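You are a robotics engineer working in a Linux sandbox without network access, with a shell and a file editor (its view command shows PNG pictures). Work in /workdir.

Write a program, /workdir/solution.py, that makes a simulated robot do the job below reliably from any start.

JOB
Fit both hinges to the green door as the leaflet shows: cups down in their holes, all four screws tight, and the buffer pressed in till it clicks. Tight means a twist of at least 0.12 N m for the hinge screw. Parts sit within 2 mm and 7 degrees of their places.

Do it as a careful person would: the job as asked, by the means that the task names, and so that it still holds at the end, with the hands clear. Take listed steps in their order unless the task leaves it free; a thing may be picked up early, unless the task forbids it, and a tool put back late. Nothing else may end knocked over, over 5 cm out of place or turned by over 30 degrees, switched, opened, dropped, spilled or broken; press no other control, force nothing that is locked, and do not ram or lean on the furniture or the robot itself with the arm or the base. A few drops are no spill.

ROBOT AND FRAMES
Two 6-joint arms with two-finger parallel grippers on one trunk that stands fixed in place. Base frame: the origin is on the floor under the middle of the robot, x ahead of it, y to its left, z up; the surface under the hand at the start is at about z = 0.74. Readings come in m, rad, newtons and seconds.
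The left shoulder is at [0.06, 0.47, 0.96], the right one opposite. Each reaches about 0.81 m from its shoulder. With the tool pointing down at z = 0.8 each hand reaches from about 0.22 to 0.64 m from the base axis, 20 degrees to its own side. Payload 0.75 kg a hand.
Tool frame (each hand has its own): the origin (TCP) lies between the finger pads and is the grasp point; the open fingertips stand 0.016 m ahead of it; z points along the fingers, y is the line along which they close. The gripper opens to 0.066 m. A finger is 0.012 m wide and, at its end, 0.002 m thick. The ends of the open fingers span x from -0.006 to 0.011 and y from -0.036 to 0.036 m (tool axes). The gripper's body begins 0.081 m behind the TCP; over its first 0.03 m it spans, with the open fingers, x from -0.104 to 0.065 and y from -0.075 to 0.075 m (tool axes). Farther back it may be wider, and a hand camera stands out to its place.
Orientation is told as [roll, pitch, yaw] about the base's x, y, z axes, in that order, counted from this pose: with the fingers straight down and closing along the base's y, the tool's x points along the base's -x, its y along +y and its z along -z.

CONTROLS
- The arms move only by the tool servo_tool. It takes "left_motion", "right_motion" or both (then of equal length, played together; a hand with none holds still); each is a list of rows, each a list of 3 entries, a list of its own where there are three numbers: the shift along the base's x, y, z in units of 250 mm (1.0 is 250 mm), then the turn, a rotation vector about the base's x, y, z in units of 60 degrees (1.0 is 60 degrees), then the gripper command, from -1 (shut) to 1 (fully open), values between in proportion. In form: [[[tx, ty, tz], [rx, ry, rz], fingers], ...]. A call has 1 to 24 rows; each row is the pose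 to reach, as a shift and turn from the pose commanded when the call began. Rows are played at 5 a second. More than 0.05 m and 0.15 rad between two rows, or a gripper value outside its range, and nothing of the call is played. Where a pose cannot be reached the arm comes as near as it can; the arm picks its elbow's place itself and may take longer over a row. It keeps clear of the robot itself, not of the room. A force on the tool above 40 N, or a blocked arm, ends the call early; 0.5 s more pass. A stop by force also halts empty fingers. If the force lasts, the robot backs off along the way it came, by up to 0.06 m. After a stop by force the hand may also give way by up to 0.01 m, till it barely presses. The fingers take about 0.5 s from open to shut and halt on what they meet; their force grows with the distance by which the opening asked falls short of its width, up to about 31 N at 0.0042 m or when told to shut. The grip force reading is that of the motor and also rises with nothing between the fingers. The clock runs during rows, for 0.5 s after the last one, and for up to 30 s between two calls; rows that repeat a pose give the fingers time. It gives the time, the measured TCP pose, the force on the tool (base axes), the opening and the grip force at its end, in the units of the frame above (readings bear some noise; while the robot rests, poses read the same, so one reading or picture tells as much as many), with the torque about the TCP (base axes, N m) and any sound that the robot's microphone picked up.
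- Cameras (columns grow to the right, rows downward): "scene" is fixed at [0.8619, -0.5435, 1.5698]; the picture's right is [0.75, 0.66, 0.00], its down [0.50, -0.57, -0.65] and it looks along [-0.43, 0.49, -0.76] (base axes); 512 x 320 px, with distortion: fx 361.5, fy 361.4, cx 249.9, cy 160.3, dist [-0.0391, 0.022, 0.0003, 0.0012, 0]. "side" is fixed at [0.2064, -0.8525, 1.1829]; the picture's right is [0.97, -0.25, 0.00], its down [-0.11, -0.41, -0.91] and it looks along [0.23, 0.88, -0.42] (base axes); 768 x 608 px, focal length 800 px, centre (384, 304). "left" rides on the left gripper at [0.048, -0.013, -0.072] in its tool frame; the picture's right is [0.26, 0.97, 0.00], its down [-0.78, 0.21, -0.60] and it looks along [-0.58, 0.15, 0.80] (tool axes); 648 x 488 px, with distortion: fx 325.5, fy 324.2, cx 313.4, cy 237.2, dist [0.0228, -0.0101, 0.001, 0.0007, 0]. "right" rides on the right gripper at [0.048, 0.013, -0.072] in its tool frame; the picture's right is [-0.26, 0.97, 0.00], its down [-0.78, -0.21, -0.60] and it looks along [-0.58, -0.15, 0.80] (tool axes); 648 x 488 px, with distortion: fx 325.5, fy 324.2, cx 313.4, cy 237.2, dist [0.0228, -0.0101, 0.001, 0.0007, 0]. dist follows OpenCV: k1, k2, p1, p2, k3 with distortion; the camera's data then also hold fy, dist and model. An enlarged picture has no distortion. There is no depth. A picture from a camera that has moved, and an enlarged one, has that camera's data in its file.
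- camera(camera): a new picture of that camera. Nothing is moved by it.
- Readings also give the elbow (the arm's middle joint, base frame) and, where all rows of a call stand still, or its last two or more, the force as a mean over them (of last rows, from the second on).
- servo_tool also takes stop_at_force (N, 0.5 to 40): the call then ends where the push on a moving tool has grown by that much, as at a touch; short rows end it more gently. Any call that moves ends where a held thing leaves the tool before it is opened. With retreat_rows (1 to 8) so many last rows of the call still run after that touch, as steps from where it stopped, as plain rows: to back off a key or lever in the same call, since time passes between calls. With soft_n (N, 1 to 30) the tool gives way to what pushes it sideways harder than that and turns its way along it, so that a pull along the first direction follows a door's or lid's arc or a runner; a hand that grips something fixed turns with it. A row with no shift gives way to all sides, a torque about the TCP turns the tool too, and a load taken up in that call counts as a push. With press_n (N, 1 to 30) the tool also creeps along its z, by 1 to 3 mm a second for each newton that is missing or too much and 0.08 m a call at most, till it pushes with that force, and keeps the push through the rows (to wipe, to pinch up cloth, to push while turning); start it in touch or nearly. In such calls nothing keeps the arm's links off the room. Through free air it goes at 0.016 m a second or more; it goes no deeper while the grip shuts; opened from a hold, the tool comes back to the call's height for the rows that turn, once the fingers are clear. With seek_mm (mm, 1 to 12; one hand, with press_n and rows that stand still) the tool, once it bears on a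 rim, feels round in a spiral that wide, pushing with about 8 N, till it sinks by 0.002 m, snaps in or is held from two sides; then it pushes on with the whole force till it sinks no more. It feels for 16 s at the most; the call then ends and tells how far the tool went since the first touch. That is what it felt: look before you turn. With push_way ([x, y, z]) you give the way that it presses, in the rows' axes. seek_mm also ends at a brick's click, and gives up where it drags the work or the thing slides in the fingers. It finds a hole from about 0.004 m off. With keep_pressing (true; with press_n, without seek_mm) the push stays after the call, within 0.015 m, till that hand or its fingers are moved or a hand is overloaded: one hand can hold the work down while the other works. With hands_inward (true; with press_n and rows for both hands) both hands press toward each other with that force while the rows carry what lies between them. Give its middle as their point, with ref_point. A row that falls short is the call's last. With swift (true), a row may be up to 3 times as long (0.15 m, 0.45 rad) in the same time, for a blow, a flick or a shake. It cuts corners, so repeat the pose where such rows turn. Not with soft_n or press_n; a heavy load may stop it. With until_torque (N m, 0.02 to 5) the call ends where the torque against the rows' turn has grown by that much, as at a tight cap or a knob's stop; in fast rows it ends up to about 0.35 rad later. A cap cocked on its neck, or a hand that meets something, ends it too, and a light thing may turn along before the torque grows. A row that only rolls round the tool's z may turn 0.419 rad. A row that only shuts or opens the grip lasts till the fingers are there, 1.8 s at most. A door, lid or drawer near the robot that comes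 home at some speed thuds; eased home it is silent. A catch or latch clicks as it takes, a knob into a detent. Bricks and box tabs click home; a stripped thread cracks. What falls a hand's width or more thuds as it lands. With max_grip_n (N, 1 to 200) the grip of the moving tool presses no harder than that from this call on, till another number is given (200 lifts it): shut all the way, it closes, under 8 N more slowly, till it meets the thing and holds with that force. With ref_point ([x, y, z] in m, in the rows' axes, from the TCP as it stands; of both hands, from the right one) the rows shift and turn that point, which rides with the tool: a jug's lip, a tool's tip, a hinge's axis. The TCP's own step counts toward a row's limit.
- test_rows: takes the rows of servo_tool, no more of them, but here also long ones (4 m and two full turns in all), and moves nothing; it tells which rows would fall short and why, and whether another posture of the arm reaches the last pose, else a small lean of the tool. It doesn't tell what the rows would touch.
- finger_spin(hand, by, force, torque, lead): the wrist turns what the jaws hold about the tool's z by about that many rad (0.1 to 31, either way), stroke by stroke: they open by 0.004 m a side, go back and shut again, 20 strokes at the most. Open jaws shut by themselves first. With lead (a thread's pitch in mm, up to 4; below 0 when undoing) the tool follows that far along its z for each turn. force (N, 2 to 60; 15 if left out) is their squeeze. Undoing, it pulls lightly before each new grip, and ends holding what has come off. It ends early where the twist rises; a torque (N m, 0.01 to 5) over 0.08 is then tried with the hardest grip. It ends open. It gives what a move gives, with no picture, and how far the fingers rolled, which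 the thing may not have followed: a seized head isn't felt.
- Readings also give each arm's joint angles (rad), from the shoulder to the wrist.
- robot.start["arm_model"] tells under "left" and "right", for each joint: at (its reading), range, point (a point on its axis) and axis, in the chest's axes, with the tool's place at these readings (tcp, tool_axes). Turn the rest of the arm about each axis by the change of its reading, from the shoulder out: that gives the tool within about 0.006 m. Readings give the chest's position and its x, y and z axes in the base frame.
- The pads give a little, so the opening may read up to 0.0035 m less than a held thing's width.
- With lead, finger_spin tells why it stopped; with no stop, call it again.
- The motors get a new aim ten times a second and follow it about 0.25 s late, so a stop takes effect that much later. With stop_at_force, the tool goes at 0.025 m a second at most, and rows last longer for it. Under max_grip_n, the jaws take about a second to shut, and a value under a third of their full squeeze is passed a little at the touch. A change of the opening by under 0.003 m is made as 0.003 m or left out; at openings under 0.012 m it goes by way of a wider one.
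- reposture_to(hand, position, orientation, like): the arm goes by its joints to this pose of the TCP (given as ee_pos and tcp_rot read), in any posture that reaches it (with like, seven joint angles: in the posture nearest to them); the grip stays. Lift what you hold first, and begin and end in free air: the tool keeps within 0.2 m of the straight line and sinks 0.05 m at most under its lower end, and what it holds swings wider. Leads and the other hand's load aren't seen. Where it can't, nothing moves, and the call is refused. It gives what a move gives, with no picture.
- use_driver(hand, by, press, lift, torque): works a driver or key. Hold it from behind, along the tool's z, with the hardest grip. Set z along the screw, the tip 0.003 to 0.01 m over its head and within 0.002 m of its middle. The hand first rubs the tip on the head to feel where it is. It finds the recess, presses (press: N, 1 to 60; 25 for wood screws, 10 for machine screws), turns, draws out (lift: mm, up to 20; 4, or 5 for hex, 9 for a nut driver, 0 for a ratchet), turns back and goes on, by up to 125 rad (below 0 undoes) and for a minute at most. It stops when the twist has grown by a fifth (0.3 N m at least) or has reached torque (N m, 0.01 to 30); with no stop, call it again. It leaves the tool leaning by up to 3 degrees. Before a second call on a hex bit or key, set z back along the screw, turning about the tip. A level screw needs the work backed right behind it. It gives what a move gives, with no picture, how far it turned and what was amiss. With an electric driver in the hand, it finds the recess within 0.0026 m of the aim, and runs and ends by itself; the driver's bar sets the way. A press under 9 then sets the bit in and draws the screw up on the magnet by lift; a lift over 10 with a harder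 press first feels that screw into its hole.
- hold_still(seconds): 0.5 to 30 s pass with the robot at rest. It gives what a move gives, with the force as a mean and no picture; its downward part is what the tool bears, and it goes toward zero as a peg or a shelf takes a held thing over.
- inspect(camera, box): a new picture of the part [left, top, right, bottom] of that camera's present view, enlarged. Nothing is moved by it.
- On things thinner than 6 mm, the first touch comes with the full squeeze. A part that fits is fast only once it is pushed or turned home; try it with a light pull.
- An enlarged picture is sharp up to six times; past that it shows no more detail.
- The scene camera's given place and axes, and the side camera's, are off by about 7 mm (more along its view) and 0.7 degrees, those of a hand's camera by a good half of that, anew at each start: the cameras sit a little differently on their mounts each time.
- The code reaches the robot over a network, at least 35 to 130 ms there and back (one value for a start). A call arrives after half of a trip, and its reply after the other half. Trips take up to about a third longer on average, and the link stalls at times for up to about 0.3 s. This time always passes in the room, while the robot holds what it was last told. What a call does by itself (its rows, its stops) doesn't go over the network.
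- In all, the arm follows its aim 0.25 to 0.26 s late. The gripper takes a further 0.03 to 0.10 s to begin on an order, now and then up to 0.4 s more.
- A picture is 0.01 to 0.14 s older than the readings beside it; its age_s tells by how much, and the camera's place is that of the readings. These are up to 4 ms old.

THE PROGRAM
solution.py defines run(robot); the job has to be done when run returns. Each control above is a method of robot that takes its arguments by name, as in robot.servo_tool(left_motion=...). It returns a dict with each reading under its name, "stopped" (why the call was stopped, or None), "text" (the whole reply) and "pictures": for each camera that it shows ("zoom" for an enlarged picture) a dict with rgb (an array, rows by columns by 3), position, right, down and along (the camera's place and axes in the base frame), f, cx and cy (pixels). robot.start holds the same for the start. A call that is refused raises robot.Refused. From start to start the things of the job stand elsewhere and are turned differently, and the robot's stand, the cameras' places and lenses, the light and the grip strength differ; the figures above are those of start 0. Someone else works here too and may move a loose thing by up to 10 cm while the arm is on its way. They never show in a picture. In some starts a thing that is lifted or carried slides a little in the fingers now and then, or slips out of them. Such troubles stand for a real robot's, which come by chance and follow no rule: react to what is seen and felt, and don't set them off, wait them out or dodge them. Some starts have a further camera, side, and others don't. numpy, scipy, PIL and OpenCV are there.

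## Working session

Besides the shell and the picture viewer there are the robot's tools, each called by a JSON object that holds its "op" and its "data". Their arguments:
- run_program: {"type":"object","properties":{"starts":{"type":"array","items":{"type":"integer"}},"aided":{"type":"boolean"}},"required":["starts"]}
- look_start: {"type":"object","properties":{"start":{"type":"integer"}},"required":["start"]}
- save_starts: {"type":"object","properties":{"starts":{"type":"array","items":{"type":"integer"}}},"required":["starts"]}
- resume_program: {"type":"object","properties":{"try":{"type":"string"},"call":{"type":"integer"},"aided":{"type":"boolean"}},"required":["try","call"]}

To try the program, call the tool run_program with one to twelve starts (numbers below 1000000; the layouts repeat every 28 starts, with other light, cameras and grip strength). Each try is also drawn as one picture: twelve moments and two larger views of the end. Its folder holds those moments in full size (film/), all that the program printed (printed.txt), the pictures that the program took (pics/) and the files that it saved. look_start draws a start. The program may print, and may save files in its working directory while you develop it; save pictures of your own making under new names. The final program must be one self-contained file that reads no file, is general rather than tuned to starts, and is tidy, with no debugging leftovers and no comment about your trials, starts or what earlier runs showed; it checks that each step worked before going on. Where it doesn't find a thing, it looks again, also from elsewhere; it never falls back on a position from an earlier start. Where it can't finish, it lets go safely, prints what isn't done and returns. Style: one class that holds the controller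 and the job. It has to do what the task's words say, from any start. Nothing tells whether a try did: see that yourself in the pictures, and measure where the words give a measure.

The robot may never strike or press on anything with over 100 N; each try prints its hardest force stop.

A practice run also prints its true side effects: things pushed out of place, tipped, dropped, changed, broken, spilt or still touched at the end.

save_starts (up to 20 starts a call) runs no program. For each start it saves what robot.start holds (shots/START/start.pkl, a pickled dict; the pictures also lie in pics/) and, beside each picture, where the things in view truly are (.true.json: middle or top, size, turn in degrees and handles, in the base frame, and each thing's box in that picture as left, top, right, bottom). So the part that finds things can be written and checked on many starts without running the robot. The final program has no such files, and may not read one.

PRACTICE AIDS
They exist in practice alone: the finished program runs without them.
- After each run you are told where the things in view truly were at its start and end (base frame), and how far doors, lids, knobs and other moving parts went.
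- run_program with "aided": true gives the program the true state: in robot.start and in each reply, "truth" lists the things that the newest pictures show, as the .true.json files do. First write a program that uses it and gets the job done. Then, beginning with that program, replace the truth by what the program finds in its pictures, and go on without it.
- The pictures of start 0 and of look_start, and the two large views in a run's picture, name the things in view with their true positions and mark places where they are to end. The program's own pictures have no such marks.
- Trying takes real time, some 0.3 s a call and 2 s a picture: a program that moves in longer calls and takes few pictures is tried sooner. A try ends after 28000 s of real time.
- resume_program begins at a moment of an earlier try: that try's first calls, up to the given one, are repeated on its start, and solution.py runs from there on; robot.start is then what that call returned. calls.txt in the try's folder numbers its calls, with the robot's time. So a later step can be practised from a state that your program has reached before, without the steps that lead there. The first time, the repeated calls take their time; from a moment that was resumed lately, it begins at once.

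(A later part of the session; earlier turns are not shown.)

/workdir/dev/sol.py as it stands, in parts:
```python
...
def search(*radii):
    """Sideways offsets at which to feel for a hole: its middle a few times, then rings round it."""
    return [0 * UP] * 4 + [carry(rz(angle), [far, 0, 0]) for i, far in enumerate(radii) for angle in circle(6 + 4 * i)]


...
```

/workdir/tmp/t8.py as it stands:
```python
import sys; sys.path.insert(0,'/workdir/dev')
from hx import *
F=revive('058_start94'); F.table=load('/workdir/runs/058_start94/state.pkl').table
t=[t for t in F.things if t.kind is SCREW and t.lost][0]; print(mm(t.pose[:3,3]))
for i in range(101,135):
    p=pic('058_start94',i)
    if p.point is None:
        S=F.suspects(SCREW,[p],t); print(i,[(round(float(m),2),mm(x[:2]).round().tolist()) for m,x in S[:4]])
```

```bash
cd /workdir; cat src/f_handle.py
```

```text
    # ---- choosing grips

    def grip_costs(self, thing, poses, lift, boxes, least=0.003, part=slice(None)):
        """Postures and costs, by arm, pose and grip, for taking or leaving a thing at some poses."""
        kind = thing.kind
        tools = runs(kind, poses[:, None] @ np.array([grip.tool for grip in kind.grips]), lift)
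        joints, cost = np.zeros((2, *tools.shape[:3], 6)), np.zeros((2, *tools.shape[:2]))
        for opening in {grip.opening for grip in kind.grips}:
            group = np.array([grip.opening == opening for grip in kind.grips])
            for a, arm in enumerate(self.arms):
                joints[a][:, group], cost[a][:, group] = self.postures(
                    arm, tools[:, group], hand_balls(opening)[part], boxes, (least, 0.014))
        return joints, cost

    def free_places(self, thing, attitude=None):
        """Poses in which a thing can be laid on the door, at rest or else in some attitude, and the risk of each."""
        kind = thing.kind
        ways = [(kind.rests[k], risk) for k, risk in kind.places.items()] if attitude is None else [(attitude, 0)]
        if kind.round and attitude is None and thing.pose[2, 2] < -0.9:      # held by the stem, it cannot be laid quite flat
            ways += [(ry(100 * DEG), 0.5), (ry(np.pi), 1)]
        places, risk = map(np.array, zip(*((self.door.pose @ resting(kind, rz(angle) @ way, x, y, 0), risk)
                                           for x, y in SPOTS for angle in circle(16) for way, risk in ways)))
        hulls = spread(places, kind.hull)
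        free = np.all([box_distance(hulls, *box).min(1) > 0.03 for box in self.obstacles(thing, self.door)], 0)
        return places[free], risk[free]

    def prospects(self, thing, targets, lift):
        """Places on the door to lay a thing down, and the cost still to come from each place and each grip."""
        kind, boxes = thing.kind, self.obstacles(thing)
        own = np.array([grip.cost for grip in kind.grips])
        direct = self.grip_costs(thing, np.array(targets), lift, boxes)[1].min(1)
        direct[:, [not grip.fine for grip in kind.grips]] = np.inf
        places, risk = self.free_places(thing)
        tall = [(pose, half) for pose, half in boxes if pose[2, 3] > TABLE + BOARD + 0.02]
        cost = self.grip_costs(thing, places, kind.lift, tall, part=slice(-11, None, 2))[1]
        balls = hand_balls(kind.grips[0].opening)
        for k, grip in enumerate(kind.grips):
            heights = (places @ grip.tool)[:, 2] @ np.c_[balls[:, :3], np.ones(len(balls))].T - balls[:, 3]
            cost[:, :, k] += shortfall(heights.min(1) + 0.004 - TABLE - BOARD, 0.014, 0.003)
        from_grip = direct
        for _ in range(3):
            from_place = (cost + own + from_grip[:, None]).min((0, 2)) + risk + REGRIP
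            from_grip = np.minimum(direct, (cost + from_place[:, None]).min(1))
        return places, from_place, from_grip + own

    def choose_grip(self, thing, from_grip):
        """The arm, the grip, the tool's pose and the drawn-back posture with which to take a thing.

        Grips like those that have been tried cost more.  Where there is no other way, the fingers may graze something.
        """
        poses, extra = stances(thing)
        tools = poses[:, None] @ np.array([grip.tool for grip in thing.kind.grips])
        extra = extra[:, None] + sum(1.5 * np.exp(-((tools - tool)[..., :3, :] ** 2 @ [2.5, 2.5, 2.5, 400]).sum(2)) for tool in thing.tried)
        for least in (0.003, 0.0, -0.003)[:1 + thing.misses]:
            joints, cost = self.grip_costs(thing, poses, self.lift(thing), self.obstacles(thing), least)
            cost = cost + from_grip[:, None] + extra
            a, p, g = np.unravel_index(cost.argmin(), cost.shape)
            if np.isfinite(cost[a, p, g]):
                return self.arms[a], thing.kind.grips[g], tools[p, g], joints[a, p, g, 1]
        thing.lost, thing.stranded, thing.misses = True, thing.misses > 1, thing.misses + 1
        raise RuntimeError(f"no grip brings the {thing.kind.name} to its place")

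    def choose_pose(self, arm, poses, lift, extra=0.0):
        """Cost, pose and lifted posture of the best of some poses for the held thing."""
        tools = runs(arm.held.kind, np.array(poses) @ inv(arm.grip.hold), lift)
        joints, cost = self.postures(arm, tools, hand_balls(arm.grip.opening), self.obstacles())
        best = np.argmin(cost + extra)
        return (cost + extra)[best], poses[best], joints[best, 2]

    def lift(self, thing):
        """How far a thing has to rise to come free."""
        return DRAW if thing.kind is DRIVER and thing.pose[2, 2] > 0.9 else thing.kind.lift

    # ---- taking and leaving things

    def in_block(self, thing):
        return thing is self.driver and thing.pose[2, 2] > 0.9 and norm((thing.pose - self.block.pose)[:2, 3]) < 0.03

    def holder(self, thing):
        return next((arm for arm in self.arms if arm.held is thing), None)

    def take(self, thing, from_grip):
        """Grip a thing and lift it; nothing is taken if the last look shows it elsewhere."""
        kind = thing.kind
        arm, grip, planned, joints = self.choose_grip(thing, from_grip)
        self.travel(arm, joints, grip.opening)
        if not self.look_at(arm, thing):
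            thing.misses += 1
            return
        goal = min(stances(thing)[0] @ grip.tool, key=lambda tool: norm(offset(tool, planned)[3:]))
        if norm(offset(goal, planned, grip.point) * np.repeat([1, 0.05], 3)) > 0.012:
            return
        way = goal[:3, 2] if kind.size > 0.05 else -UP
        short = shift(-way * (0.012 if kind.size < 0.05 else 0.02)) @ goal
        self.line(arm, short)
        thing.tried.append(goal)
        if self.settle(arm, short, grip.point, way, 2) and self.arrive(arm, goal, grip.point, way, 0.002 * (kind.size < 0.05)):
            self.fingers(arm, 0)
        thinnest = 0.002 if kind is SCREW and not grip.fine else 0.65 * grip.span - 0.0015
        missed = arm.opening or not thinnest < self.width(arm) < 1.35 * grip.span + 0.0015
        askew = kind is DRIVER and self.width(arm) > grip.span + 0.0003 * (1 + thing.misses)
        if missed or askew:
            thing.misses += 1
            self.fingers(arm, grip.opening)
            self.line(arm, shift(0, 0, 0.01) @ goal @ shift(0, 0, -kind.back))
            if not missed:                                # a handle caught by its corners has turned part of the way
                thing.tried.pop()
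                self.look_at(arm, thing)
            return
        slip = untwist(shift(-grip.point) @ inv(self.tool(arm)) @ goal @ shift(grip.point)) * [0, 1, 0, 1, 0, 1]
        arm.grip = Record(**vars(grip), width=self.width(arm), first_score=0,
                          hold=shift(grip.point) @ twist(slip) @ shift(-grip.point) @ inv(grip.tool))
        arm.held, thing.seat, thing.fast, thing.pushed, thing.stranded = thing, None, False, False, False
        if self.in_block(thing):
            self.draw_out(arm)
        else:
            self.rise(arm, self.lift(thing))
        self.check_hold(arm)

    def draw_out(self, arm):
        """Draw the held driver out of its block in short steps, lest a lagging joint cock it in the hole."""
        start, mouth, height, stuck = self.tool(arm), shift(carry(self.block.pose, MOUTH)), 0, 0
        with suppress(RuntimeError):
            for _ in range(20):
                lean = turn(2 * DEG * bool(stuck) * carry(rz(2.2 * stuck), [1, 0, 0]))
                self.shove(arm, mouth @ lean @ inv(mouth) @ shift(0, 0, height + 0.012) @ start)
                gain = self.tool(arm)[2, 3] - start[2, 3] - height
                height, stuck = height + gain, stuck + (gain < 0.004)
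                if height > MOUTH[2]:
                    return self.rise(arm, DRAW - height)
        if arm.held:
            self.let_go(arm)
        self.driver.lost = True
        raise RuntimeError("the driver sticks in its block")

    def check_hold(self, arm, picture=None):
        """See how the held thing sits in the fingers; returns whether that could be seen.

        In a picture of its own, a thing that fits much worse than at first is sought where it may have slid.
        """
        kind, grip, search_wide = shaded(arm.held.kind), arm.grip, picture is None
        picture = picture or self.picture(arm, carry(self.tool(arm) @ grip.hold, kind.middle), 1.3 * kind.size + 0.015)
        if kind.round:
            picture = Record(**{**vars(picture), "blinds": [], "cache": {}})
        pose, about = picture.tool @ grip.hold, picture.tool @ shift(grip.point)
        doubt = [0.1, 0.1, 0.1, 0.002, 0.0007, 0.001] if kind.round else [0.02, 0.05, 0.02, 0.002, 0.0005, 0.002]
        if kind.round and not search_wide:                # at its hole it is only pushed along its axis, or pivots
            about, doubt = pose @ shift(carry(inv(grip.hold), grip.point)), [0.1, 0.1, 0.1, 0.0002, 0.0005, 0.002]
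        windows = np.array([4, 3, 2, 1.3, 0.8, 0.6]) * kind.reach
        fit = track(picture, kind, pose, doubt, windows, about)
        if fit.score < max(0.7 * grip.first_score, 0.5):
            guesses = [about @ shift(carry(ry(angle), [0.003 * kind.reach, 0, 0])) @ inv(about) @ pose for angle in circle(6)]
            guesses += [about @ ry(pivot * DEG) @ inv(about) @ pose for pivot in both_ways(12, 24, 36) if kind.round]
            fit = max([fit] + [track(picture, kind, guess, doubt, windows, about) for guess in guesses], key=lambda fit: fit.score)
        if search_wide and fit.score < 0.7 * grip.first_score:
            down = about[:3, 1] * about[2, 1] - UP
            guesses = [shift(down * far) @ about @ ry(pivot * DEG) @ inv(about) @ pose
                       for far in np.linspace(-0.1, 0.45, 15) * kind.size for pivot in both_ways(0, 15, 30)[1:]]
            slid = max((track(picture, kind, guess, doubt, windows, about) for guess in guesses
                        if min(box_distance(about[:3, 3], guess @ at, half) for at, half in kind.boxes) < 0.005),
                       key=lambda fit: fit.score, default=fit)
            if slid.score > max(0.8 * grip.first_score, fit.score + 0.15):
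                fit = slid
        arm.held.score = fit.score
        grip.first_score = grip.first_score or max(fit.score, 0.35)
        if fit.score > max(0.55 * grip.first_score, 0.3):
            grip.hold = inv(picture.tool) @ fit.pose
            slid = carry(grip.hold @ grip.tool, grip.point) - grip.point
            if kind is SCREW and slid @ [0.88, 0, 0.47] < -0.0023:     # its head is near the pads' edge
                grip.fine = False
            return True
        grip.fine = grip.fine and not search_wide
        return False

    def let_go(self, arm):
        """Ease the arm, open the fingers and draw the hand back."""
        thing = arm.held
        self.push(arm, self.tool(arm), arm.grip.point, 0, rows=1)
        tool = self.tool(arm)
        thing.pose, arm.held = tool @ arm.grip.hold, None
        self.fingers(arm, arm.grip.opening)
        self.line(arm, shift(0, 0, 0.004) @ tool @ shift(0, 0, -thing.kind.back))

    def look_at(self, arm, thing):
        """See where a thing is that should be before the open hand; returns whether it was there."""
        middle = carry(thing.pose, thing.kind.middle)
        picture = self.picture(arm, middle, 1.3 * thing.kind.size + 0.02)
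        if self.refine(picture, thing):
            return True
        thing.seat = None
        self.rise(arm, 0.03)
        self.find_again(thing)
        return False

    def set_down(self, arm, places, extra=0.0):
        """Lay the held thing down at the best of some places, let it go and see how it has come to rest.

        A small thing that has twisted in the fingers is let go as it hangs, and left to tip over.
        """
        thing = arm.held
        for _ in range(3):
            choices = [(shift(0, 0, drop) @ places, extra) for drop in (0, 0.006, 0.014)]
            if thing.kind.round:
                poses, risk = self.free_places(thing, DOWN @ ry(-35 * DEG) @ arm.grip.hold)
                choices[2:2] = [(shift(0, 0, drop) @ poses, risk) for drop in (0, 0.006)]
            for poses, risk in choices:
                cost, pose, joints = self.choose_pose(arm, poses, thing.kind.lift, risk)
                if np.isfinite(cost):
                    break
            else:
                raise RuntimeError(f"there is no room to lay the {thing.kind.name} down")
            if self.carry_to(arm, joints):
                break
        goal, point = pose @ inv(arm.grip.hold), carry(arm.grip.hold, thing.kind.middle)
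        self.line(arm, shift(0, 0, 0.008) @ goal)
        self.settle(arm, shift(0, 0, 0.008) @ goal, point, tries=1)
        self.dab(arm, goal, point, deep=0.003)
        self.let_go(arm)
        self.look_at(arm, thing)

    def set_aside(self, arm):
        """Lay the held thing down on the door wherever that is easy."""
        self.set_down(arm, *self.free_places(arm.held))

    def carry_to(self, arm, joints):
        """Carry the held thing to a posture; returns whether it still sits in the fingers much as it did."""
        before = arm.grip.hold
        self.travel(arm, joints)
        self.check_hold(arm)
        change = offset(before, arm.grip.hold)
        return norm(change[:3]) < 0.006 and norm(change[3:]) < 8 * DEG

    def bring(self, thing, targets, lift):
        """Carry a thing to just over one of some poses, laying it down and taking it anew as needed."""
        for _ in range(12):
            arm = self.holder(thing)
            if not arm:
                self.prepare(thing)
                self.take(thing, self.prospects(thing, targets(), lift)[2])
                continue
            cost, pose, joints = self.choose_pose(arm, targets(), lift, 0 if arm.grip.fine else np.inf)
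            if cost > REGRIP:
                places, from_place, _ = self.prospects(thing, targets(), lift)
                detour = self.choose_pose(arm, places, thing.kind.lift, from_place)[0]
                if detour <= cost:
                    self.set_down(arm, places, from_place if np.isfinite(detour) else 0)
                    continue
            if self.carry_to(arm, joints):
                thing.tried = []
                return arm, pose
        raise RuntimeError(f"the {thing.kind.name} does not come into a grip that serves")

    def prepare(self, thing):
        """Empty the hands, and find a thing that has gone astray."""
        for arm in self.arms:
            if arm.held:
                self.set_aside(arm)
        if thing.lost:
            self.find_again(thing)

    def sight_door(self, arm, place, radius):
        """With a thing in hand, look at a place on the door, stepping aside if the hand hides it."""
        here = self.tool(arm)
        steps = np.array([[0, 0, 0]] + [carry(rz(angle), [far, 0, up]) for far in (0.03, 0.06, 0.09, 0.12)
                                        for up in (0, 0.02) for angle in circle(12)])
        tools = np.array([[shift(step) @ here, here] for step in steps])
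        joints, cost = self.postures(arm, tools, self.balls(arm), self.obstacles())
        screens = finger_solids(np.eye(4), arm.grip.width) + solids(arm.held.kind, arm.grip.hold)
        camera, ring = arm.mount @ CAMERA[arm.name], place + lathe((radius / MM, 0), sides=8)
        for i, tool in enumerate(tools[:, 0]):
            points = carry(inv(tool), ring)
            x, y, z = carry(inv(camera), points).T
            cost[i] += 10 * norm(steps[i]) + 4 * np.mean(hidden(points, camera[:3, 3], screens) | (abs(x) > 0.85 * z) | (abs(y) > 0.65 * z))
        if cost.argmin():
            self.travel(arm, joints[cost.argmin(), 0])
        picture = self.picture(arm, place, 0.05 + 3 * radius)
        if not (self.fit_door(picture, place) or self.fit_door(picture, place, 2.5)):
            self.door.lost = True
            for thing in self.things:                     # or else a loose hinge there has been knocked out
                if thing.kind is HINGE and thing.seat is not None and norm(thing.pose[:3, 3] - place) < 0.04:
                    thing.lost = not any(screw and screw.fast for screw in self.screws_in(thing.seat))
            raise RuntimeError("the door is not where it was")
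```

```bash
cd /workdir; sed -n '/def pending/,$p' src/g_job.py; cat dev/t8.py | head -50; cat dev/hx.py | head -120
```

```text
    def pending(self):
        """What is still to be done, in order: each a description, a method and its arguments."""
        if not self.surveyed:
            return [("find the parts and the tools", self.survey)]
        looks = [("find the door", self.find_door)] * self.door.lost
        looks += [(f"see whether a {thing.kind.name} is in its hole", self.look_again, thing)
                  for thing in self.things if thing.lost and thing.seat is not None]
        work = [(f"fit hinge {i + 1}", self.fit_hinge, cup) for i, cup in enumerate(CUPS) if not self.hinge_fits(cup)]
        screws = [self.part_in(pilot) for pilot in PILOTS]
        steps = [(f"set screw {i + 1}", self.stand, SCREW, PILOTS[i]) for i in (2, 0, 3, 1) if not screws[i]]
        steps += [(f"tighten screw {i + 1}", self.drive, PILOTS[i]) for i in range(4) if screws[i] and not screws[i].fast]
        work += sorted(steps, key=lambda step: self.failures[step[0]] >= TRIES / 2)
        if work and overreach(self.door.pose) > (0.025 if self.part_in(CUPS[0]) else 0.011):
            work.insert(0, ("draw the door within reach", self.draw_door_near))
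        if work and self.stranded():
            work.insert(0, ("draw the door nearer to get at a part", self.draw_door_off))
        if not self.stowed():
            work.append(("put the driver back", self.stow_driver))
        if norm(self.drawn) > 0.04:
            work.append(("shift the door back", self.push_door_back))
        buffer = self.part_in(BUFFER_HOLE)
        if not buffer:
            work.append(("set the buffer", self.stand, BUFFER, BUFFER_HOLE))
        if not (buffer and buffer.fast):
            work.append(("press the buffer in", self.press_buffer))
        return looks + work

    def attempt(self, method, *arguments):
        """Try a step and return whether it worked; if not, say why and get the hands clear."""
        try:
            method(*arguments)
            return True
        except RuntimeError as trouble:
            self.report(trouble)
            for arm in self.arms:
                if not arm.parked:
                    with suppress(RuntimeError):
                        self.rise(arm, DRAW if arm.held is self.driver else 0.03)
            return False

    def report(self, trouble):
        print(trouble)

    def run(self):
        failures, chores = self.failures, (self.stow_driver, self.draw_door_off, self.push_door_back)
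        for _ in range(STEPS):
            steps = [step for step in self.pending() if failures[step[0]] < TRIES or step[1] not in chores]
            if not steps or failures[steps[0][0]] == TRIES:
                break
            failures[steps[0][0]] += not self.attempt(*steps[0][1:])
        if self.surveyed and not self.stowed():
            self.attempt(self.stow_driver)
        for arm in self.arms:
            if arm.held:
                self.attempt(self.set_aside, arm)
            self.attempt(self.park, arm)
        for description, *_ in self.pending():
            print("not done:", description)


def run(robot):
    Fitter(robot).run()
import re,glob,sys,collections
import numpy as np
C=collections.defaultdict(list)
for f in sorted(sum([glob.glob(f'runs/{r}*/log.txt') for r in sys.argv[1:]],[])):
    L=open(f,errors='ignore').read().split('\n'); cur=None; grip=None
    for l in L+['STEP']:
        m=re.search(r'grip driver (\w+) (\w+) z (\[[^\]]*\])',l)
        if m: grip=re.sub(' +',' ',m[3])
        if 'STEP' in l:
            if cur and cur['aims']: C[cur['grip'],min(a[0] for a in cur['aims'])>.4].append((cur['ok'],f.split('/')[1],cur['n'],cur['aims']))
            cur=dict(aims=[],ok=True,n=l.split()[0]) if 'tighten' in l else None
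        elif cur is not None:
            m=re.search(r'aim (\w+) bit ([\d.]+) screw ([\d.]+) \[([^\]]*)\]',l)
            if m: cur['aims'].append((float(m[3]),np.array(m[4].split(),float)[:2].round(1).tolist())); cur['grip']=grip
            if 'FAIL' in l: cur['ok']=False
for k,v in sorted(C.items()):
    print(k,len(v),'ok',sum(x[0] for x in v))
    if not k[1]:
        for x in v: print('    ',x)
import pickle,time,json,glob,traceback,os
from sol import *
import sol
np.set_printoptions(linewidth=200,suppress=True,precision=2)
def sheet(ims,name='a',cols=4,w=384):
    ims=[cv2.resize(np.ascontiguousarray(i if i.ndim==3 else np.dstack([i]*3)),(w,int(round(w*ims[0].shape[0]/ims[0].shape[1]))),interpolation=cv2.INTER_AREA) for i in ims]
    while len(ims)%cols: ims.append(ims[0]*0)
    cv2.imwrite('/workdir/tmp/'+name+'.png',np.vstack([np.hstack(ims[i:i+cols]) for i in range(0,len(ims),cols)])[...,::-1])
def log(*a):
    with open('log.txt','a') as f: print(*a,file=f)
def save(n,o): pickle.dump(o,open(n+'.pkl','wb'))
def load(n): return pickle.load(open(n,'rb'))
def start_no(): return int(os.getcwd().split('start')[-1])
def truths(s):
    th={}
    for f in glob.glob(f'/workdir/shots/{s%28}/pics/*.true.json'):
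        for t in json.load(open(f))['things']: th[(t['name'],tuple(t['centre']))]=t
    return list(th.values())
def offline(V):
    F=Fitter.__new__(Fitter); F.things=[]; F.table=F.door=F.unseen=None; F.rng=np.random.default_rng(0)
    F.arms=[Record(name=n,side=s,bias=np.zeros(6),mount=np.eye(4),views=v,held=None,opening=OPEN,trim=np.zeros(6),sense=0) for (n,s),v in zip(SIDES.items(),V)]; return F
def draw(p,kind,T,im=None,col=(255,0,0)):
    im=p.rgb.copy() if im is None else im
    for u in edges(p,kind,T)[1]:
        if abs(u).max()<3000: cv2.circle(im,tuple(u.round().astype(int).tolist()),1,col,-1)
    return im
def true_pose(t):
    c=np.array(t['centre']); n=t['name']
    if n=='concealed hinge': K,A=HINGE,rz((t['yaw']+90)*DEG)@ry(t['tilt']*DEG)
    elif n=='hinge screw': K,A=SCREW,rz(t['yaw']*DEG)@ry(t['tilt']*DEG)
    elif n=='door buffer': K,A=BUFFER,rz(t['yaw']*DEG)@ry(t['tilt']*DEG)
    elif n=='electric cross screwdriver': return DRIVER,shift(c-[0,0,.153])@rz((t['yaw']+90)*DEG)
    elif n=='hinge block': return HINGE_BLOCK,shift(c[:2],TABLE)@rz((t['yaw']+90)*DEG)
    elif n=='screw block': return SCREW_BLOCK,shift(c[:2],TABLE)@rz((t['yaw']+90)*DEG)
    elif n=='wall unit door': return DOOR,shift(c[:2],TABLE+BOARD)@rz((t['yaw']+90)*DEG)
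    else: return None,None
    return K,shift(c-carry(A,K.middle))@A
class Dev(Fitter):
    """harness: remembers truths and pictures"""
    def __init__(s,robot):
        s.th={}; s.dabs=[]; s.pics=[]; s.n=0; super().__init__(robot); s.t0=time.time()
    def call(s,c,**a):
        r=super().call(c,**a); s.n+=1; s.why=(r.get('stopped'),r.get('left_width'),r.get('right_width'))
        if c=='inspect' and 'truth' in r: s.now=r['truth']
        return r
    def picture(s,arm,point=None,size=None):
        p=super().picture(arm,point,size); s.pics.append(p); p.truth=getattr(s,'now',[]); p.point=point; p.arm=arm.name; p.n=s.n; return p
    def err(s,thing,truth=None):
        c=[(norm(carry(T,K.middle)-carry(thing.pose,K.middle)),T,t) for t in (truth or s.pics[-1].truth) for K,T in [true_pose(t)] if K is thing.kind]
        if not c: return 'no truth'
        d,T,t=min(c,key=lambda c:c[0]); K=thing.kind
        ang=np.arccos(np.clip(T[:3,2]@thing.pose[:3,2],-1,1))/DEG
        return '%s d=%s axis %.1f yaw %.1f (tilt %s)'%(K.name,((carry(thing.pose,K.middle)-carry(T,K.middle))*1e3).round(1),ang,((heading(thing.pose)-heading(T))/DEG+180)%360-180,t['tilt'])
    def dump(s,name='state'):
        for a in s.arms: a.views=[]
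        save(name,Record(arms=s.arms,things=s.things,door=s.door,driver=s.driver,block=s.block,n=s.n,dabs=s.dabs,drawn=s.drawn,table=s.table))
def relink(S):
    K={k.name:k for k in (DOOR,HINGE,SCREW,BUFFER,DRIVER,TOOL_BLOCK,HINGE_BLOCK,SCREW_BLOCK,LEAFLET)}
    for t in S.things+[S.door]: t.kind=K[t.kind.name]; t.tried=[]; t.lost=getattr(t,'lost',False); t.fast=getattr(t,'fast',False); t.stranded=False
    return S
import functools
def traced(cls,*names):
    for n in names:
        def mk(f,n):
            def g(s,*a,**k):
                r=f(s,*a,**k); getattr(s,'on_'+n)(r,*a,**k); return r
            return g
        setattr(cls,n,mk(getattr(cls,n),n))
def mm(v): return (np.asarray(v)*1e3).round(1)
class Trace(Dev):
    verbose=True
    def lg(s,*a): log('%3d'%s.n,*a)
    def tag(s,*items):
        s.pics[-1].over=getattr(s.pics[-1],'over',[])+[(k.name,T) for k,T in items if T is not None]
    def on_examine(s,r,arm,thing,point,*a,**k):
        s.tag((thing.kind,thing.pose))
        if not r or s.unseen is None and len(s.things)>11: s.lg('examine',thing.kind.name,mm(point).round(),r,'%.2f'%thing.score)
    def refine(s,p,thing):
        T=thing.pose; r=super().refine(p,thing); s.tag((thing.kind,thing.pose)); m=thing.kind.middle
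        s.lg('refine',thing.kind.name,r,'%.2f'%thing.score,'moved %.0f axis %.0f spin %.0f'%(1e3*norm(carry(T,m)-carry(thing.pose,m)),angle_between(T,thing.pose)/DEG,heading(inv(T)@thing.pose)/DEG),'pic',len(s.pics)-1); return r
    def on_check_hold(s,r,arm,*a):
        s.tag((arm.held.kind,s.pics[-1].tool@arm.grip.hold)); x=untwist(shift(-arm.grip.point)@arm.grip.hold@arm.grip.tool@shift(arm.grip.point))
        s.lg('hold',r,'%.2f'%arm.held.score,'w %.1f'%(s.width(arm)*1e3),(x[:3]/DEG).round(1),mm(x[3:]),'' if arm.grip.fine else 'ROUGH','pic',len(s.pics)-1)
    def on_fit_door(s,r,*a,**k): s.tag((DOOR,s.door.pose)); s.lg('door',r,'%.2f'%s.door.score,mm(s.door.pose[:2,3]),'%.2f'%(heading(s.door.pose)/DEG)+s.__dict__.pop('turn',''),'pic',len(s.pics)-1)
    def on_fit_hole(s,r,*a): s.on_fit_door(r)
    def on_choose_grip(s,r,thing,fg): arm,g,T,q=r; s.lg('grip',thing.kind.name,arm.name,'fine' if g.fine else 'rough','z',g.tool[:3,2].round(2),'x',g.tool[:3,0].round(1),'q',q.round(1))
    def on_dab(s,r,arm,goal,point,way=None,deep=0,**k):
        s.dabs.append((arm.name,goal,np.array(point),way,deep,k.get('gain',.6),r,arm.trim.copy(),s.joints(arm),arm.held and arm.held.kind.name,s.n))
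        if s.verbose: s.lg('   dab',mm(r),'deep',deep,s.readings.get('sounds') or '')
    def on_fingers(s,r,arm,opening,*a):
        if opening==0 and not arm.held: s.lg('   shut w %.1f'%(s.width(arm)*1e3))
    def on_servo(s,r,arm,*a,**k):
        if not r: s.lg('SHORT',[l for l in s.readings['text'].split('\n') if 'reach' in l],s.joints(arm).round(2))
    def on_take_aim(s,r,arm,*a): s.lg('take_aim',arm.jolted)
    def on_find_driver(s,r,*a):
        s.tag((DRIVER,s.driver.pose),(BLOCK_ALONE,s.block.pose)); s.lg('driver %.2f block %.2f'%(s.driver.score,s.block.score),s.err(s.driver),'block turn %.1f'%((heading(s.block.pose)-heading(s.driver.pose))/DEG),'pic',len(s.pics)-1)
    def on_spot_driver(s,r,*a): s.lg('spot',mm(r[:2,3]))
    def on_survey(s,r): s.lg('survey',[s.err(t,truths(start_no())) for t in s.things+[s.door] if t.kind.flat or t.kind is HINGE])
    def on_set_down(s,r,arm,*a): s.lg('set down')
    def tr(s,name,near):
        c=[t for t in s.pics[-1].truth if t['name']==name]
        return min(((t['centre'],t['tilt']) for t in c),key=lambda t:norm(np.array(t[0])-near),default=None)
    def on_tip_over(s,r,arm,hole,*a): s.lg('tip',None if r is None else mm(r),s.tr('hinge screw' if arm.held.kind is SCREW else 'door buffer',s.tool(arm)[:3,3]))
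    def on_stands(s,r,arm,t,*a): s.tag((t.kind,t.pose)); s.lg('stands',r,'%.2f'%t.score,(t.error[:2]/DEG).round(1),mm(t.error[3:]),s.tr('hinge screw' if t.kind is SCREW else 'door buffer',t.pose[:3,3]),'pic',len(s.pics)-1)
    def on_aim_bit(s,r,arm,t):
        T=s.pics[-1].tool@arm.grip.hold; s.tag((BIT,T),(SCREW,t.pose)); s.lg('aim',r,'bit %.2f screw %.2f'%(s.driver.score,t.score),mm(T[:3,3]-carry(t.pose,RECESS)),'pic',len(s.pics)-1)
    def on_bear_down(s,r,arm,goal,point,force,*a):
        if s.verbose: s.lg('   bear',force,'sank %.1f'%(r*1e3),mm(offset(goal,s.tool(arm),point)[:3]),'F',s.readings[arm.name+'_wrist_force'],s.readings[arm.name+'_ft_torque'][2],*[l for l in s.readings['text'].split('\n') if 'heard' in l.lower()])
    def on_push(s,r,arm,goal,point,force,*a,**k):
        if force<0: s.lg('   pull',force,mm(offset(goal,s.tool(arm),point)),'F',s.readings[arm.name+'_wrist_force'],s.readings[arm.name+'_ft_torque'])
        if getattr(s,'pl',None): s.lg('   plough',mm(offset(s.pl[0],s.tool(arm),point)[:3]),'lead',mm((goal-s.pl[0])[:3,3]),'F',s.readings[arm.name+'_wrist_force'])
    def plough(s,arm,goal,point,way,force):
        s.lg('plough',arm.name,mm(carry(goal,point)),mm(way),goal[:3,2].round(2)); s.pl=(goal,)
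        try: super().plough(arm,goal,point,way,force)
        finally: s.pl=None
    def on_press_on(s,r,arm,d): s.lg('   press_on %.1f'%(d*1e3))
    def on_feel_level(s,r,arm,*a): s.lg('   level',mm(arm.bias))
    def on_shove(s,r,arm,goal): s.lg('   shove',mm(offset(goal,s.tool(arm))))
    def on_fit_flange(s,r,p,h,*a): s.tag((HINGE,h.pose)); s.turn=' hinge %.1f %s'%(heading(h.seat)/DEG,[t['yaw']+90 for t in p.truth if t['name']=='wall unit door' or t['name']=='concealed hinge' and norm(t['centre']-h.pose[:3,3])<.06])
    def on_seated(s,r,h,cup,*a): s.tag((HINGE,h.pose)); e=getattr(h,'error',np.zeros(6)); s.lg('seated',r,'%.2f'%h.score,(e[:3]/DEG).round(1),mm(e[3:]),[ (t['centre'],t['yaw'],t['tilt']) for t in s.pics[-1].truth if t['name'] in ('concealed hinge','wall unit door')])
```

```bash
cd /workdir; sed -n '1,/def seated/p' src/g_job.py; sed -n '/def fit_hinge/,/def aim_bit/p' src/g_job.py | sed -n '/def screws_in/,$p' | head -10
```

```text
    # ---- the door

    def plan_touch(self, place, way=0 * UP, hook=False):
        """The best way for shut fingertips to come down on a place and go on from there; as a hook, they trail."""
        options = [option for option in touches() if not hook or option.tool[:3, 2] @ way < -0.35 * norm(way)]
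        tools = np.array([[shift(place + step) @ option.tool for step in (0 * UP, 0.035 * UP, way)] for option in options])
        boxes = self.obstacles(self.door, *(thing for thing in self.things if thing.kind is BUFFER and thing.seat is not None))
        joints, cost = map(np.array, zip(*(self.postures(arm, tools, hand_balls(0), boxes) for arm in self.arms)))
        cost += [option.cost for option in options]
        a, k = np.unravel_index(cost.argmin(), cost.shape)
        return Record(cost=cost[a, k], arm=self.arms[a], goal=tools[k, 0], point=options[k].point, above=joints[a, k, 1])

    def touch(self, place, way=0 * UP, hook=False):
        """Bring shut fingertips over a place; returns the arm, its pose at the place and the tool's point."""
        plan = self.plan_touch(place, way, hook)
        if not np.isfinite(plan.cost):
            raise RuntimeError("no fingertip reaches the place to be pressed")
        self.travel(plan.arm, plan.above, 0)
        return plan.arm, plan.goal, plan.point

    def in_the_way(self, way):
        """The things on the table that the door would meet if it were shifted so."""
        pose, half = DOOR.boxes[0]
        return [thing for thing in self.things if not self.on_door(carry(thing.pose, thing.kind.middle)) and any(
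            box_distance(carry(thing.pose, thing.kind.points[::5]), shift(way * part) @ self.door.pose @ pose, half).min() < 0.008
            for part in (0.5, 1))]

    def choose_push(self, misfit):
        """Where and by how much to push the door first, so that one or two pushes leave the least misfit."""
        pushes = [(push, self.door.pose[:3, :3] @ push.way) for push in PUSHES if not self.part_in(shift(push.at))]
        pushes = [(push, way) for push, way in pushes if misfit(0.01 * way) < misfit(0 * way) + 0.003
                  and np.isfinite(self.plan_touch(carry(self.door.pose, push.at), 0.02 * way, push.hook).cost)]
        lengths = np.arange(0, 0.086, 0.005)
        firsts = [(push, a * way) for push, way in pushes for a in lengths[2:] if misfit(a * way) < misfit(0 * way) - 0.003]
        plans = [(8 * misfit(first + b * way) + norm(first) + b + 0.01 * (b > 0) + 0.04 * (push.hook or other.hook), push, first)
                 for push, first in firsts for other, way in pushes for b in lengths if b <= norm(first)]
        if not plans:
            raise RuntimeError("no fingertip reaches a place to push the door")
        return min(sorted(plans, key=lambda plan: plan[0])[:60], key=lambda plan: plan[0] + sum(
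            0.004 if thing.kind in (SCREW, BUFFER) else 0.04 for thing in self.in_the_way(plan[2])))[1:]

    def slide_door(self, misfit):
        """Push the door, in a hole or at an edge, to where some misfit of its shift is gone."""
        self.prepare(self.door)
        push, way = self.choose_push(misfit)
        for thing in self.in_the_way(way):
            if thing.kind in (HINGE, SCREW, BUFFER):
                self.clear_away(thing)
        start, place = self.door.pose[:3, 3].copy(), carry(self.door.pose, push.at)
        stroke = way * (1 + (0.004 if push.hook else 0.012) / norm(way))
        arm, goal, point = self.touch(place, stroke, push.hook)
        self.line(arm, shift(0, 0, 0.018) @ goal)
        self.settle(arm, shift(0, 0, 0.018) @ goal, point, tries=2)
        if push.hook and self.fit_door(self.picture(arm, place, 0.09), place):
            goal = shift(carry(self.door.pose, push.at) - place) @ goal
        self.door.lost = True
        if self.dab(arm, goal, point, gain=0)[2] < 0.005 or push.hook:
            self.plough(arm, goal, point, stroke, 8 * push.hook)
            self.move_door(shift(way) @ self.door.pose)
        self.rise(arm, 0.04)
        self.find_door()
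        self.drawn += self.door.pose[:3, 3] - start
        if norm(self.door.pose[:3, 3] - start) < 0.3 * norm(way):
            raise RuntimeError("the door does not slide")

    def clear_away(self, thing):
        """Take a small part off the table and lay it on the door."""
        for _ in range(6):
            self.prepare(thing)
            self.take(thing, np.array([[grip.cost for grip in thing.kind.grips]] * 2))
            if self.holder(thing):
                return self.set_aside(self.holder(thing))
        raise RuntimeError(f"a {thing.kind.name} stays in the door's way")

    def draw_door_near(self):
        self.slide_door(lambda way: max(overreach(shift(way) @ self.door.pose), 0)
                        + 0.4 * max(abs(self.drawn + way)[1] - 0.025, 0))

    def stranded(self):
        """The parts that lie ungripped on the far side of the door or behind it, while the door can still come nearer."""
        return [thing for thing in self.things if thing.stranded and self.drawn[0] > 0.015 - OVERHANG
                for x, y, _ in [carry(inv(self.door.pose), thing.pose[:3, 3])] if x > 0.05 and abs(y) < 0.25]

    def draw_door_off(self):
        stranded, wanted = self.stranded(), min(0.045, self.drawn[0] + OVERHANG)
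        self.slide_door(lambda way: max(wanted + way[0], 0))
        for thing in stranded:
            thing.stranded = False

    def push_door_back(self):
        before = norm(self.drawn)
        self.slide_door(lambda way: max(norm(self.drawn + way) - 0.025, 0))
        if norm(self.drawn) > before - 0.003:
            raise RuntimeError("the door does not go back")

    # ---- hinges

    def seated(self, hinge, cup, chance=0):
```

```bash
cd /workdir; grep -n "tighten screw 1" runs/062_start174/log.txt | head -3; awk '/STEP tighten screw 1/{c++} c==1' runs/062_start174/log.txt | head -70 | cut -c1-190
```

```text
595:865 STEP tighten screw 1 drive t=2975 real=3969
683:END ['see whether a screw is in its hole', 'tighten screw 1', 'tighten screw 2', 'tighten screw 3', 'tighten screw 4', 'set the buffer', 'press the buffer in'] 942 calls real 4184 3128.9 cpu 1492 rss 960
865 STEP tighten screw 1 drive t=2975 real=3969
865 grip driver right fine z [-0.   -0.91 -0.42] x [-0.  -0.4  0.9] q [ 0.6  1.   0.8 -1.   1.9 -1.1]
869 refine driver True 0.47 moved 17 axis 1 spin -5 pic 324
869 grip driver right fine z [-0.   -0.91 -0.42] x [-0.  -0.4  0.9] q [ 0.5  1.   0.8 -1.   1.9 -1.1]
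871 refine driver True 0.57 moved 1 axis 1 spin 2 pic 325
873    dab [-1.2  2.   1.2] deep 0 
874    dab [-0.1 -0.5 -2. ] deep 0 
875    dab [ 0.6 -0.1  0.4] deep 0.0 
876    shut w 41.9
877    shove [-0.8 -0.1 -0.1  0.7  2.2 -3.2]
878    shove [-0.9  0.1 -1.   2.2  1.6 -4. ]
879    shove [-1.   0.  -1.1  1.8  1.1 -7.1]
880    shove [-1.2  0.1 -0.7  2.3 -0.6 -7. ]
881    shove [-1.4 -0.1  0.9  7.5 -4.9 -1.2]
882    shove [-2.  -0.8 -1.3  3.3 -3.3 -1. ]
884 hold True 0.59 w 41.8 [ 1.   0.1 -0.2] [-0.5  0.6 -3.1]  pic 326
887 hold True 0.75 w 41.8 [ 0.8 -0.6 -0.4] [ 2.3  0.9 -5.2]  pic 327
889    dab [-3.3 -0.  -5.1] deep 0 
890    dab [-2.8  1.1  0.3] deep 0 
891 aim True bit 0.44 screw 0.62 [ 0.6  0.9 13. ] pic 328
892    dab [ 0.6 -1.7  0.5] deep 0 
893    dab [2.4 0.1 0.3] deep 0 
894 aim True bit 0.46 screw 0.54 [ 5.3 -0.2  4.3] pic 329
895    dab [-1.1  0.3  2.1] deep 0.003 
896    dab [4.6 3.8 1.5] deep 0.003 
897    dab [-1.8 -0.4  2.7] deep 0.003 
898    dab [ 0.2 -0.5  3.2] deep 0.003 
899    bear 14 sank 5.6 [-1.8 -4.4 -2.4] F [-0.5, -2.1, -0.9] 0.01
900    bear 18 sank 8.9 [ -4.5  -5.7 -11.3] F [0.5, -1.0, 1.2] 0.01
901    bear 22 sank 0.4 [ -1.9  -6.5 -11.7] F [-3.6, -3.1, 9.1] 0.0
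902    bear 26 sank 0.2 [ -0.1  -7.4 -11.9] F [-2.3, -2.6, 11.2] -0.04
903    bear 30 sank 0.5 [  1.5  -9.6 -12.4] F [0.2, 0.0, 14.6] 0.02
904    bear 30 sank 0.3 [  3.  -10.6 -12.7] F [0.1, -3.3, 14.0] -0.03
905    bear 30 sank 0.1 [  3.6 -10.5 -12.8] F [1.3, 0.0, 15.4] 0.04
906    bear 30 sank 0.1 [  3.4 -10.4 -12.9] F [0.8, -1.1, 15.8] 0.03
907    bear 0 sank -0.6 [  3.  -10.6  -1.2] F [-0.1, -3.0, -1.2] 0.05
908    pull -20 [  8.8   4.2  21.4  21.1 -33.9  -5.1] F [4.4, 3.9, -5.3] [0.01, 0.06, -0.05]
909 FAIL the screw has not gone down | 
910 STEP see whether a screw is in its hole look_again t=3052 real=4086
910 FAIL there is no room to lay the driver down | 
910 STEP see whether a screw is in its hole look_again t=3052 real=4087
910 FAIL there is no room to lay the driver down | 
910 STEP see whether a screw is in its hole look_again t=3052 real=4087
910 FAIL there is no room to lay the driver down | 
910 STEP see whether a screw is in its hole look_again t=3052 real=4087
910 FAIL there is no room to lay the driver down | 
910 STEP see whether a screw is in its hole look_again t=3052 real=4087
910 FAIL there is no room to lay the driver down | 
910 STEP see whether a screw is in its hole look_again t=3052 real=4087
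910 FAIL there is no room to lay the driver down | 
910 STEP see whether a screw is in its hole look_again t=3052 real=4087
910 FAIL there is no room to lay the driver down | 
910 STEP see whether a screw is in its hole look_again t=3052 real=4088
910 FAIL there is no room to lay the driver down | 
910 STEP see whether a screw is in its hole look_again t=3052 real=4088
910 FAIL there is no room to lay the driver down | 
910 STEP see whether a screw is in its hole look_again t=3052 real=4088
910 FAIL there is no room to lay the driver down | 
910 STEP see whether a screw is in its hole look_again t=3052 real=4088
910 FAIL there is no room to lay the driver down | 
910 STEP see whether a screw is in its hole look_again t=3052 real=4088
910 FAIL there is no room to lay the driver down | 
910 STEP put the driver back stow_driver t=3052 real=4088
912 hold True 0.64 w 41.6 [ 0.2 -3.1 -0.4] [ 3.1  0.9 -5.4]  pic 330
914    dab [-2.2  2.4 -5.2] deep 0 
915    dab [-0.2 -1.6  0.8] deep 0 
916    dab [1.6 0.6 1.1] deep 0.008 
917    dab [ 0.3 -1.6  1. ] deep 0.008 
918    dab [-0.3  0.3  1. ] deep 0.008 
919    dab [1.7 1.5 1.1] deep 0.008 
```

```bash
cd /workdir; python dev/t8.py 05 06 2>&1 | cut -c1-200 | head -40; cat dev/t9.py
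```

```text
('[ 0.82 0. -0.57]', False) 6 ok 4
     (True, '054_start47', '417', [(0.0, [2.4, 0.9]), (0.0, [0.2, 0.2])])
     (False, '054_start47', '460', [(0.0, [-0.3, -0.5])])
     (True, '061_start103', '461', [(0.0, [-0.1, -2.1]), (0.0, [-0.1, 0.5])])
     (False, '061_start103', '503', [(0.0, [-4.9, -4.7]), (0.0, [-3.7, -6.6])])
     (True, '061_start140', '487', [(0.0, [-0.5, 2.5]), (0.0, [-0.1, -0.5])])
     (True, '061_start140', '528', [(0.0, [-1.0, 2.4]), (0.0, [-4.3, -3.8])])
('[ 0.82 0. -0.57]', True) 6 ok 6
('[ 0.91 0. -0.42]', False) 2 ok 0
     (False, '050_start33', '514', [(0.0, [-0.9, 2.2])])
     (False, '062_start159', '636', [(0.32, [2.7, 1.3])])
('[ 0.91 0. -0.42]', True) 22 ok 20
('[ 0.97 0. -0.26]', True) 13 ok 13
('[ 1. 0. -0.09]', True) 82 ok 65
('[-0. -0.91 -0.42]', True) 1 ok 0
('[1. 0. 0.09]', True) 2 ok 2
import re,glob,sys,collections
import numpy as np
rows=[]
for f in sorted(sum([glob.glob(f'runs/{r}*/log.txt') for r in sys.argv[1:]],[])):
    L=open(f,errors='ignore').read().split('\n'); cur=None; grip=None; seen=set()
    for l in L+['STEP']:
        m=re.search(r'grip driver (\w+) (\w+) z \[([^\]]*)\] x \[([^\]]*)\]',l)
        if m: grip=(m[1][0],round(np.degrees(np.arccos(-float(m[3].split()[2])))/5)*5)
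        if 'STEP' in l:
            if cur and cur['bear']: rows.append(cur)
            cur=None
            m=re.search('tighten screw (\d)',l)
            if m: cur=dict(run=f.split('/')[1],k=int(m[1]),first=m[1] not in seen,bear=[],ok=True,n=l.split()[0]); seen.add(m[1])
        elif cur is not None:
            m=re.search(r'bear (\d+) sank (\S+) \[([^\]]*)\]',l)
            if m and m[1]!='0': cur['bear'].append(np.array(m[3].split(),float)); cur['grip']=grip
            if 'FAIL' in l: cur['ok']=False
C=collections.defaultdict(list)
for r in rows:
    if r['first']: C[r['grip'],r['k']].append(r)
for k,v in sorted(C.items()): print(k,len(v),'ok',sum(r['ok'] for r in v),'lat %.1f'%np.mean([np.hypot(*np.array(r['bear'])[:4,:2].T).max() for r in v]))
for r in rows:
    if not r['ok']: print(r['run'],r['n'],r['k'],r['grip'],' '.join('%.0f,%.0f,%.0f'%tuple(b) for b in r['bear'][:7]))
```

```bash
cd /workdir; cat > dev/t22.py <<'E'
import re,glob,sys
import numpy as np
for f in sorted(sum([glob.glob(f'runs/{r}*/log.txt') for r in sys.argv[1:]],[])):
    L=open(f,errors='ignore').read().split('\n'); cur=None; grip=None
    for l in L+['STEP']:
        m=re.search(r'grip driver (\w+) (\w+) z \[([^\]]*)\] x \[([^\]]*)\]',l)
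        if m: grip=m[1][0]+str(round(np.degrees(np.arccos(-float(m[3].split()[2])))/5)*5)
        if 'STEP' in l:
            if cur and cur['bear']: print(f.split('/')[1].replace('_start','/'),cur['k'],grip,'ok ' if cur['ok'] else 'BAD',' '.join(cur['dab']),'|',' '.join(cur['bear'][:2]))
            cur=None
            m=re.search('tighten screw (\d)',l)
            if m: cur=dict(k=int(m[1]),bear=[],ok=True,dab=[],aimed=False)
        elif cur is not None:
            if ' aim ' in l: cur['aimed']=True
            m=re.search(r'dab \[([^\]]*)\] deep 0.003',l)
            if m and cur['aimed']: cur['dab'].append('(%.1f,%.1f,%.1f)'%tuple(map(float,m[1].split())))
            m=re.search(r'bear (\d+) sank (\S+) \[([^\]]*)\]',l)
            if m and m[1]!='0': cur['bear'].append('%.0f,%.0f,%.0f'%tuple(map(float,m[3].split())))
            if 'FAIL' in l: cur['ok']=False
E
python dev/t22.py 057 058 059 06 | cut -c1-150
```

```text
057/56 1 r85 BAD (0.5,0.6,-1.7) | -1,2,-2 -9,-0,-18
057/56 1 r85 BAD (3.5,0.5,2.1) (1.7,2.8,4.7) (-0.1,-1.5,6.4) (-0.2,0.2,6.4) | -3,-7,-0 -5,-8,-7
057/56 1 r85 ok  (1.7,-1.2,-0.6) (-1.1,-0.1,1.0) | -1,1,0 -0,-1,-2
057/56 2 r85 ok  (0.1,0.4,0.8) | 1,-1,-1 1,-1,-2
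057/56 3 l65 ok  (0.3,0.6,-0.7) | 0,0,-2 1,1,-3
057/56 4 l65 ok  (0.4,0.2,-1.5) | 0,0,-2 0,0,-3
057/69 1 r85 ok  (0.6,2.6,-1.0) (0.5,0.4,0.2) | -2,3,-0 -2,-0,-3
057/69 2 r85 ok  (0.8,0.6,-0.1) | -1,3,-1 1,-1,-2
057/69 3 r85 BAD (-1.1,1.6,-0.7) | -1,0,-2 1,-3,-5
057/69 3 l85 ok  (0.6,0.6,-2.0) | 1,1,-2 -0,0,-4
057/69 4 l85 ok  (0.8,-0.2,-1.6) | 1,0,-2 -0,0,-5
057/71 1 r85 BAD (0.6,0.7,-1.4) | -9,-2,-14 -5,-2,-19
057/71 1 r85 ok  (1.6,0.4,-1.8) | 1,-0,-3 0,-0,-4
057/71 2 r85 BAD (2.0,0.6,-2.3) (-0.0,0.1,-1.0) | -2,2,-2 -10,0,-18
057/71 2 r85 ok  (0.8,2.0,-0.2) (0.8,-0.1,1.1) | -1,-1,-0 -0,-2,-2
057/71 3 l65 ok  (2.0,-0.3,1.9) (-1.0,0.7,0.4) | -2,0,-0 -1,1,-1
057/71 4 l65 ok  (-0.1,0.1,1.0) | -1,0,-0 -1,0,-1
060/102 1 r85 BAD (-0.2,1.0,-1.3) | -3,4,-2 -3,0,-4
060/102 1 r85 ok  (0.2,2.1,-1.4) (1.3,-3.3,-4.3) (-1.3,1.8,-1.2) (-0.2,1.0,-0.9) | -0,4,-3 -0,3,-4
060/102 2 r85 ok  (-0.2,-0.1,-1.3) | -3,4,-2 -1,-1,-4
060/102 3 r85 ok  (-0.2,1.0,-1.3) | -2,3,-2 -2,2,-4
060/102 4 l65 ok  (-1.8,-0.6,-2.1) | -1,-1,-3 -0,-1,-4
060/157 1 r85 BAD (1.0,-0.2,-2.5) | -3,4,-4 -4,3,-6
060/157 1 r85 BAD (1.8,-0.6,0.5) | 2,-5,-1 3,-7,-1
060/157 1 r85 ok  (1.1,1.0,-2.5) | 1,1,-4 0,1,-4
060/157 2 r85 ok  (0.5,0.9,-2.2) | -0,0,-4 -1,0,-6
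060/157 3 l55 ok  (0.8,-1.0,0.1) | -0,1,-2 -0,1,-2
060/157 4 l55 ok  (-0.4,0.1,-1.3) | -1,0,-3 -1,0,-4
060/72 1 r85 ok  (0.4,0.1,-1.5) | 1,-1,-3 2,-0,-4
060/72 2 r85 ok  (1.0,-0.1,-1.6) | -1,-0,-4 -1,-0,-5
060/72 3 l65 ok  (0.1,0.1,-3.5) | 0,0,-4 0,1,-5
060/72 4 l65 ok  (0.1,-2.1,-1.4) (-0.4,-0.6,-2.0) | 0,0,-4 1,0,-5
060/90 1 r85 BAD (0.7,-0.4,-1.5) | -7,-1,-13 -5,-1,-20
060/90 1 r85 ok  (0.9,0.4,-1.0) | 1,2,-2 0,-0,-3
060/90 2 r85 ok  (0.2,-0.3,-0.9) | 2,-1,-3 2,-1,-4
060/90 3 r85 ok  (2.0,1.0,3.4) (0.2,-0.6,1.6) (1.5,0.4,4.1) (-0.3,-0.6,2.8) | -2,-1,1 -2,-2,-1
060/90 4 r85 ok  (0.5,0.2,-0.6) | -1,-2,-3 -1,-2,-4
061/103 1 r85 ok  (1.2,0.8,-1.8) | 0,0,-4 -0,-0,-5
061/103 2 r85 ok  (-0.3,-0.2,-0.9) | -0,-1,-2 -0,-1,-3
061/103 3 l55 ok  (0.5,0.1,-1.5) | 0,-0,-2 -0,-0,-3
061/103 4 l55 BAD (-0.8,-0.8,-2.4) | -5,1,-11 -2,2,-17
061/135 1 r85 ok  (0.8,0.9,-0.7) | 0,1,-3 -1,1,-4
061/135 2 r85 ok  (0.4,1.4,-0.8) | -1,1,-4 -2,0,-5
061/135 3 l65 ok  (1.6,0.6,0.3) | -1,0,-2 -1,1,-4
061/135 4 l65 ok  (1.4,-0.1,-0.4) | -1,0,-3 -1,1,-4
061/140 1 r85 ok  (1.0,0.0,-2.5) | 2,0,-3 1,1,-5
061/140 2 r85 ok  (1.4,-0.4,-1.9) | 1,1,-3 -0,0,-4
061/140 3 l55 ok  (1.3,-0.1,-2.1) | -0,0,-4 -0,0,-5
061/140 4 l55 ok  (2.6,2.1,-1.9) (0.3,-1.3,-0.8) | -3,-2,-3 -2,-2,-5
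061/165 1 r85 BAD (-0.9,2.0,-0.8) (-0.4,0.2,-0.8) | -1,1,-1 -1,-4,-3
061/165 1 r85 ok  (1.4,-0.6,-1.4) | 1,-0,-2 -0,-1,-4
061/165 2 r85 ok  (1.1,-0.8,-0.8) | 1,-1,-1 0,-1,-2
061/165 3 r85 ok  (1.1,0.1,0.3) | 1,-0,-1 0,-1,-3
061/165 4 r85 BAD (1.8,0.3,-0.5) | -2,-2,-2 -3,-2,-4
062/132 1 r75 ok  (0.6,0.7,-0.9) | 0,1,-1 -1,3,-3
062/132 2 r75 ok  (0.3,0.8,-1.0) | 1,1,-1 -1,1,-4
062/132 3 r75 ok  (1.2,0.6,-0.7) | 0,1,-2 -1,1,-4
062/132 4 r75 ok  (0.3,0.7,-0.5) | -1,0,-3 -2,-0,-4
062/159 1 r75 ok  (3.0,2.0,2.1) (1.3,-0.6,0.8) | -0,-1,-1 -2,-2,-2
062/159 2 r75 ok  (0.0,-0.5,-1.6) | 0,-0,-3 -0,-1,-4
062/159 3 l65 BAD (-1.7,-2.7,-1.7) (1.8,-1.5,-0.1) (2.0,3.5,4.2) (-0.0,-1.0,4.6) | -8,2,-6 -6,-1,-10
062/159 3 l65 ok  (0.9,0.2,-1.3) | 0,1,-3 0,1,-4
062/159 4 l65 ok  (0.3,0.3,-1.6) | 1,2,-2 0,2,-3
062/174 1 r65 BAD (-1.1,0.3,2.1) (4.6,3.8,1.5) (-1.8,-0.4,2.7) (0.2,-0.5,3.2) | -2,-4,-2 -4,-6,-11
062/193 1 r75 ok  (0.6,0.4,-0.2) | -1,-1,-2 -1,-1,-4
062/193 2 r75 ok  (1.3,-0.1,-1.3) | 0,-1,-3 -0,-1,-4
062/193 3 r75 ok  (0.3,0.8,0.7) | -0,-1,-3 -1,-1,-4
062/193 4 r75 ok  (1.7,0.1,-0.8) | -0,-1,-2 -2,-2,-4/workdir/dev/t22.py:11: SyntaxWarning: invalid escape sequence '\d'
  m=re.search('tighten screw (\d)',l)
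```

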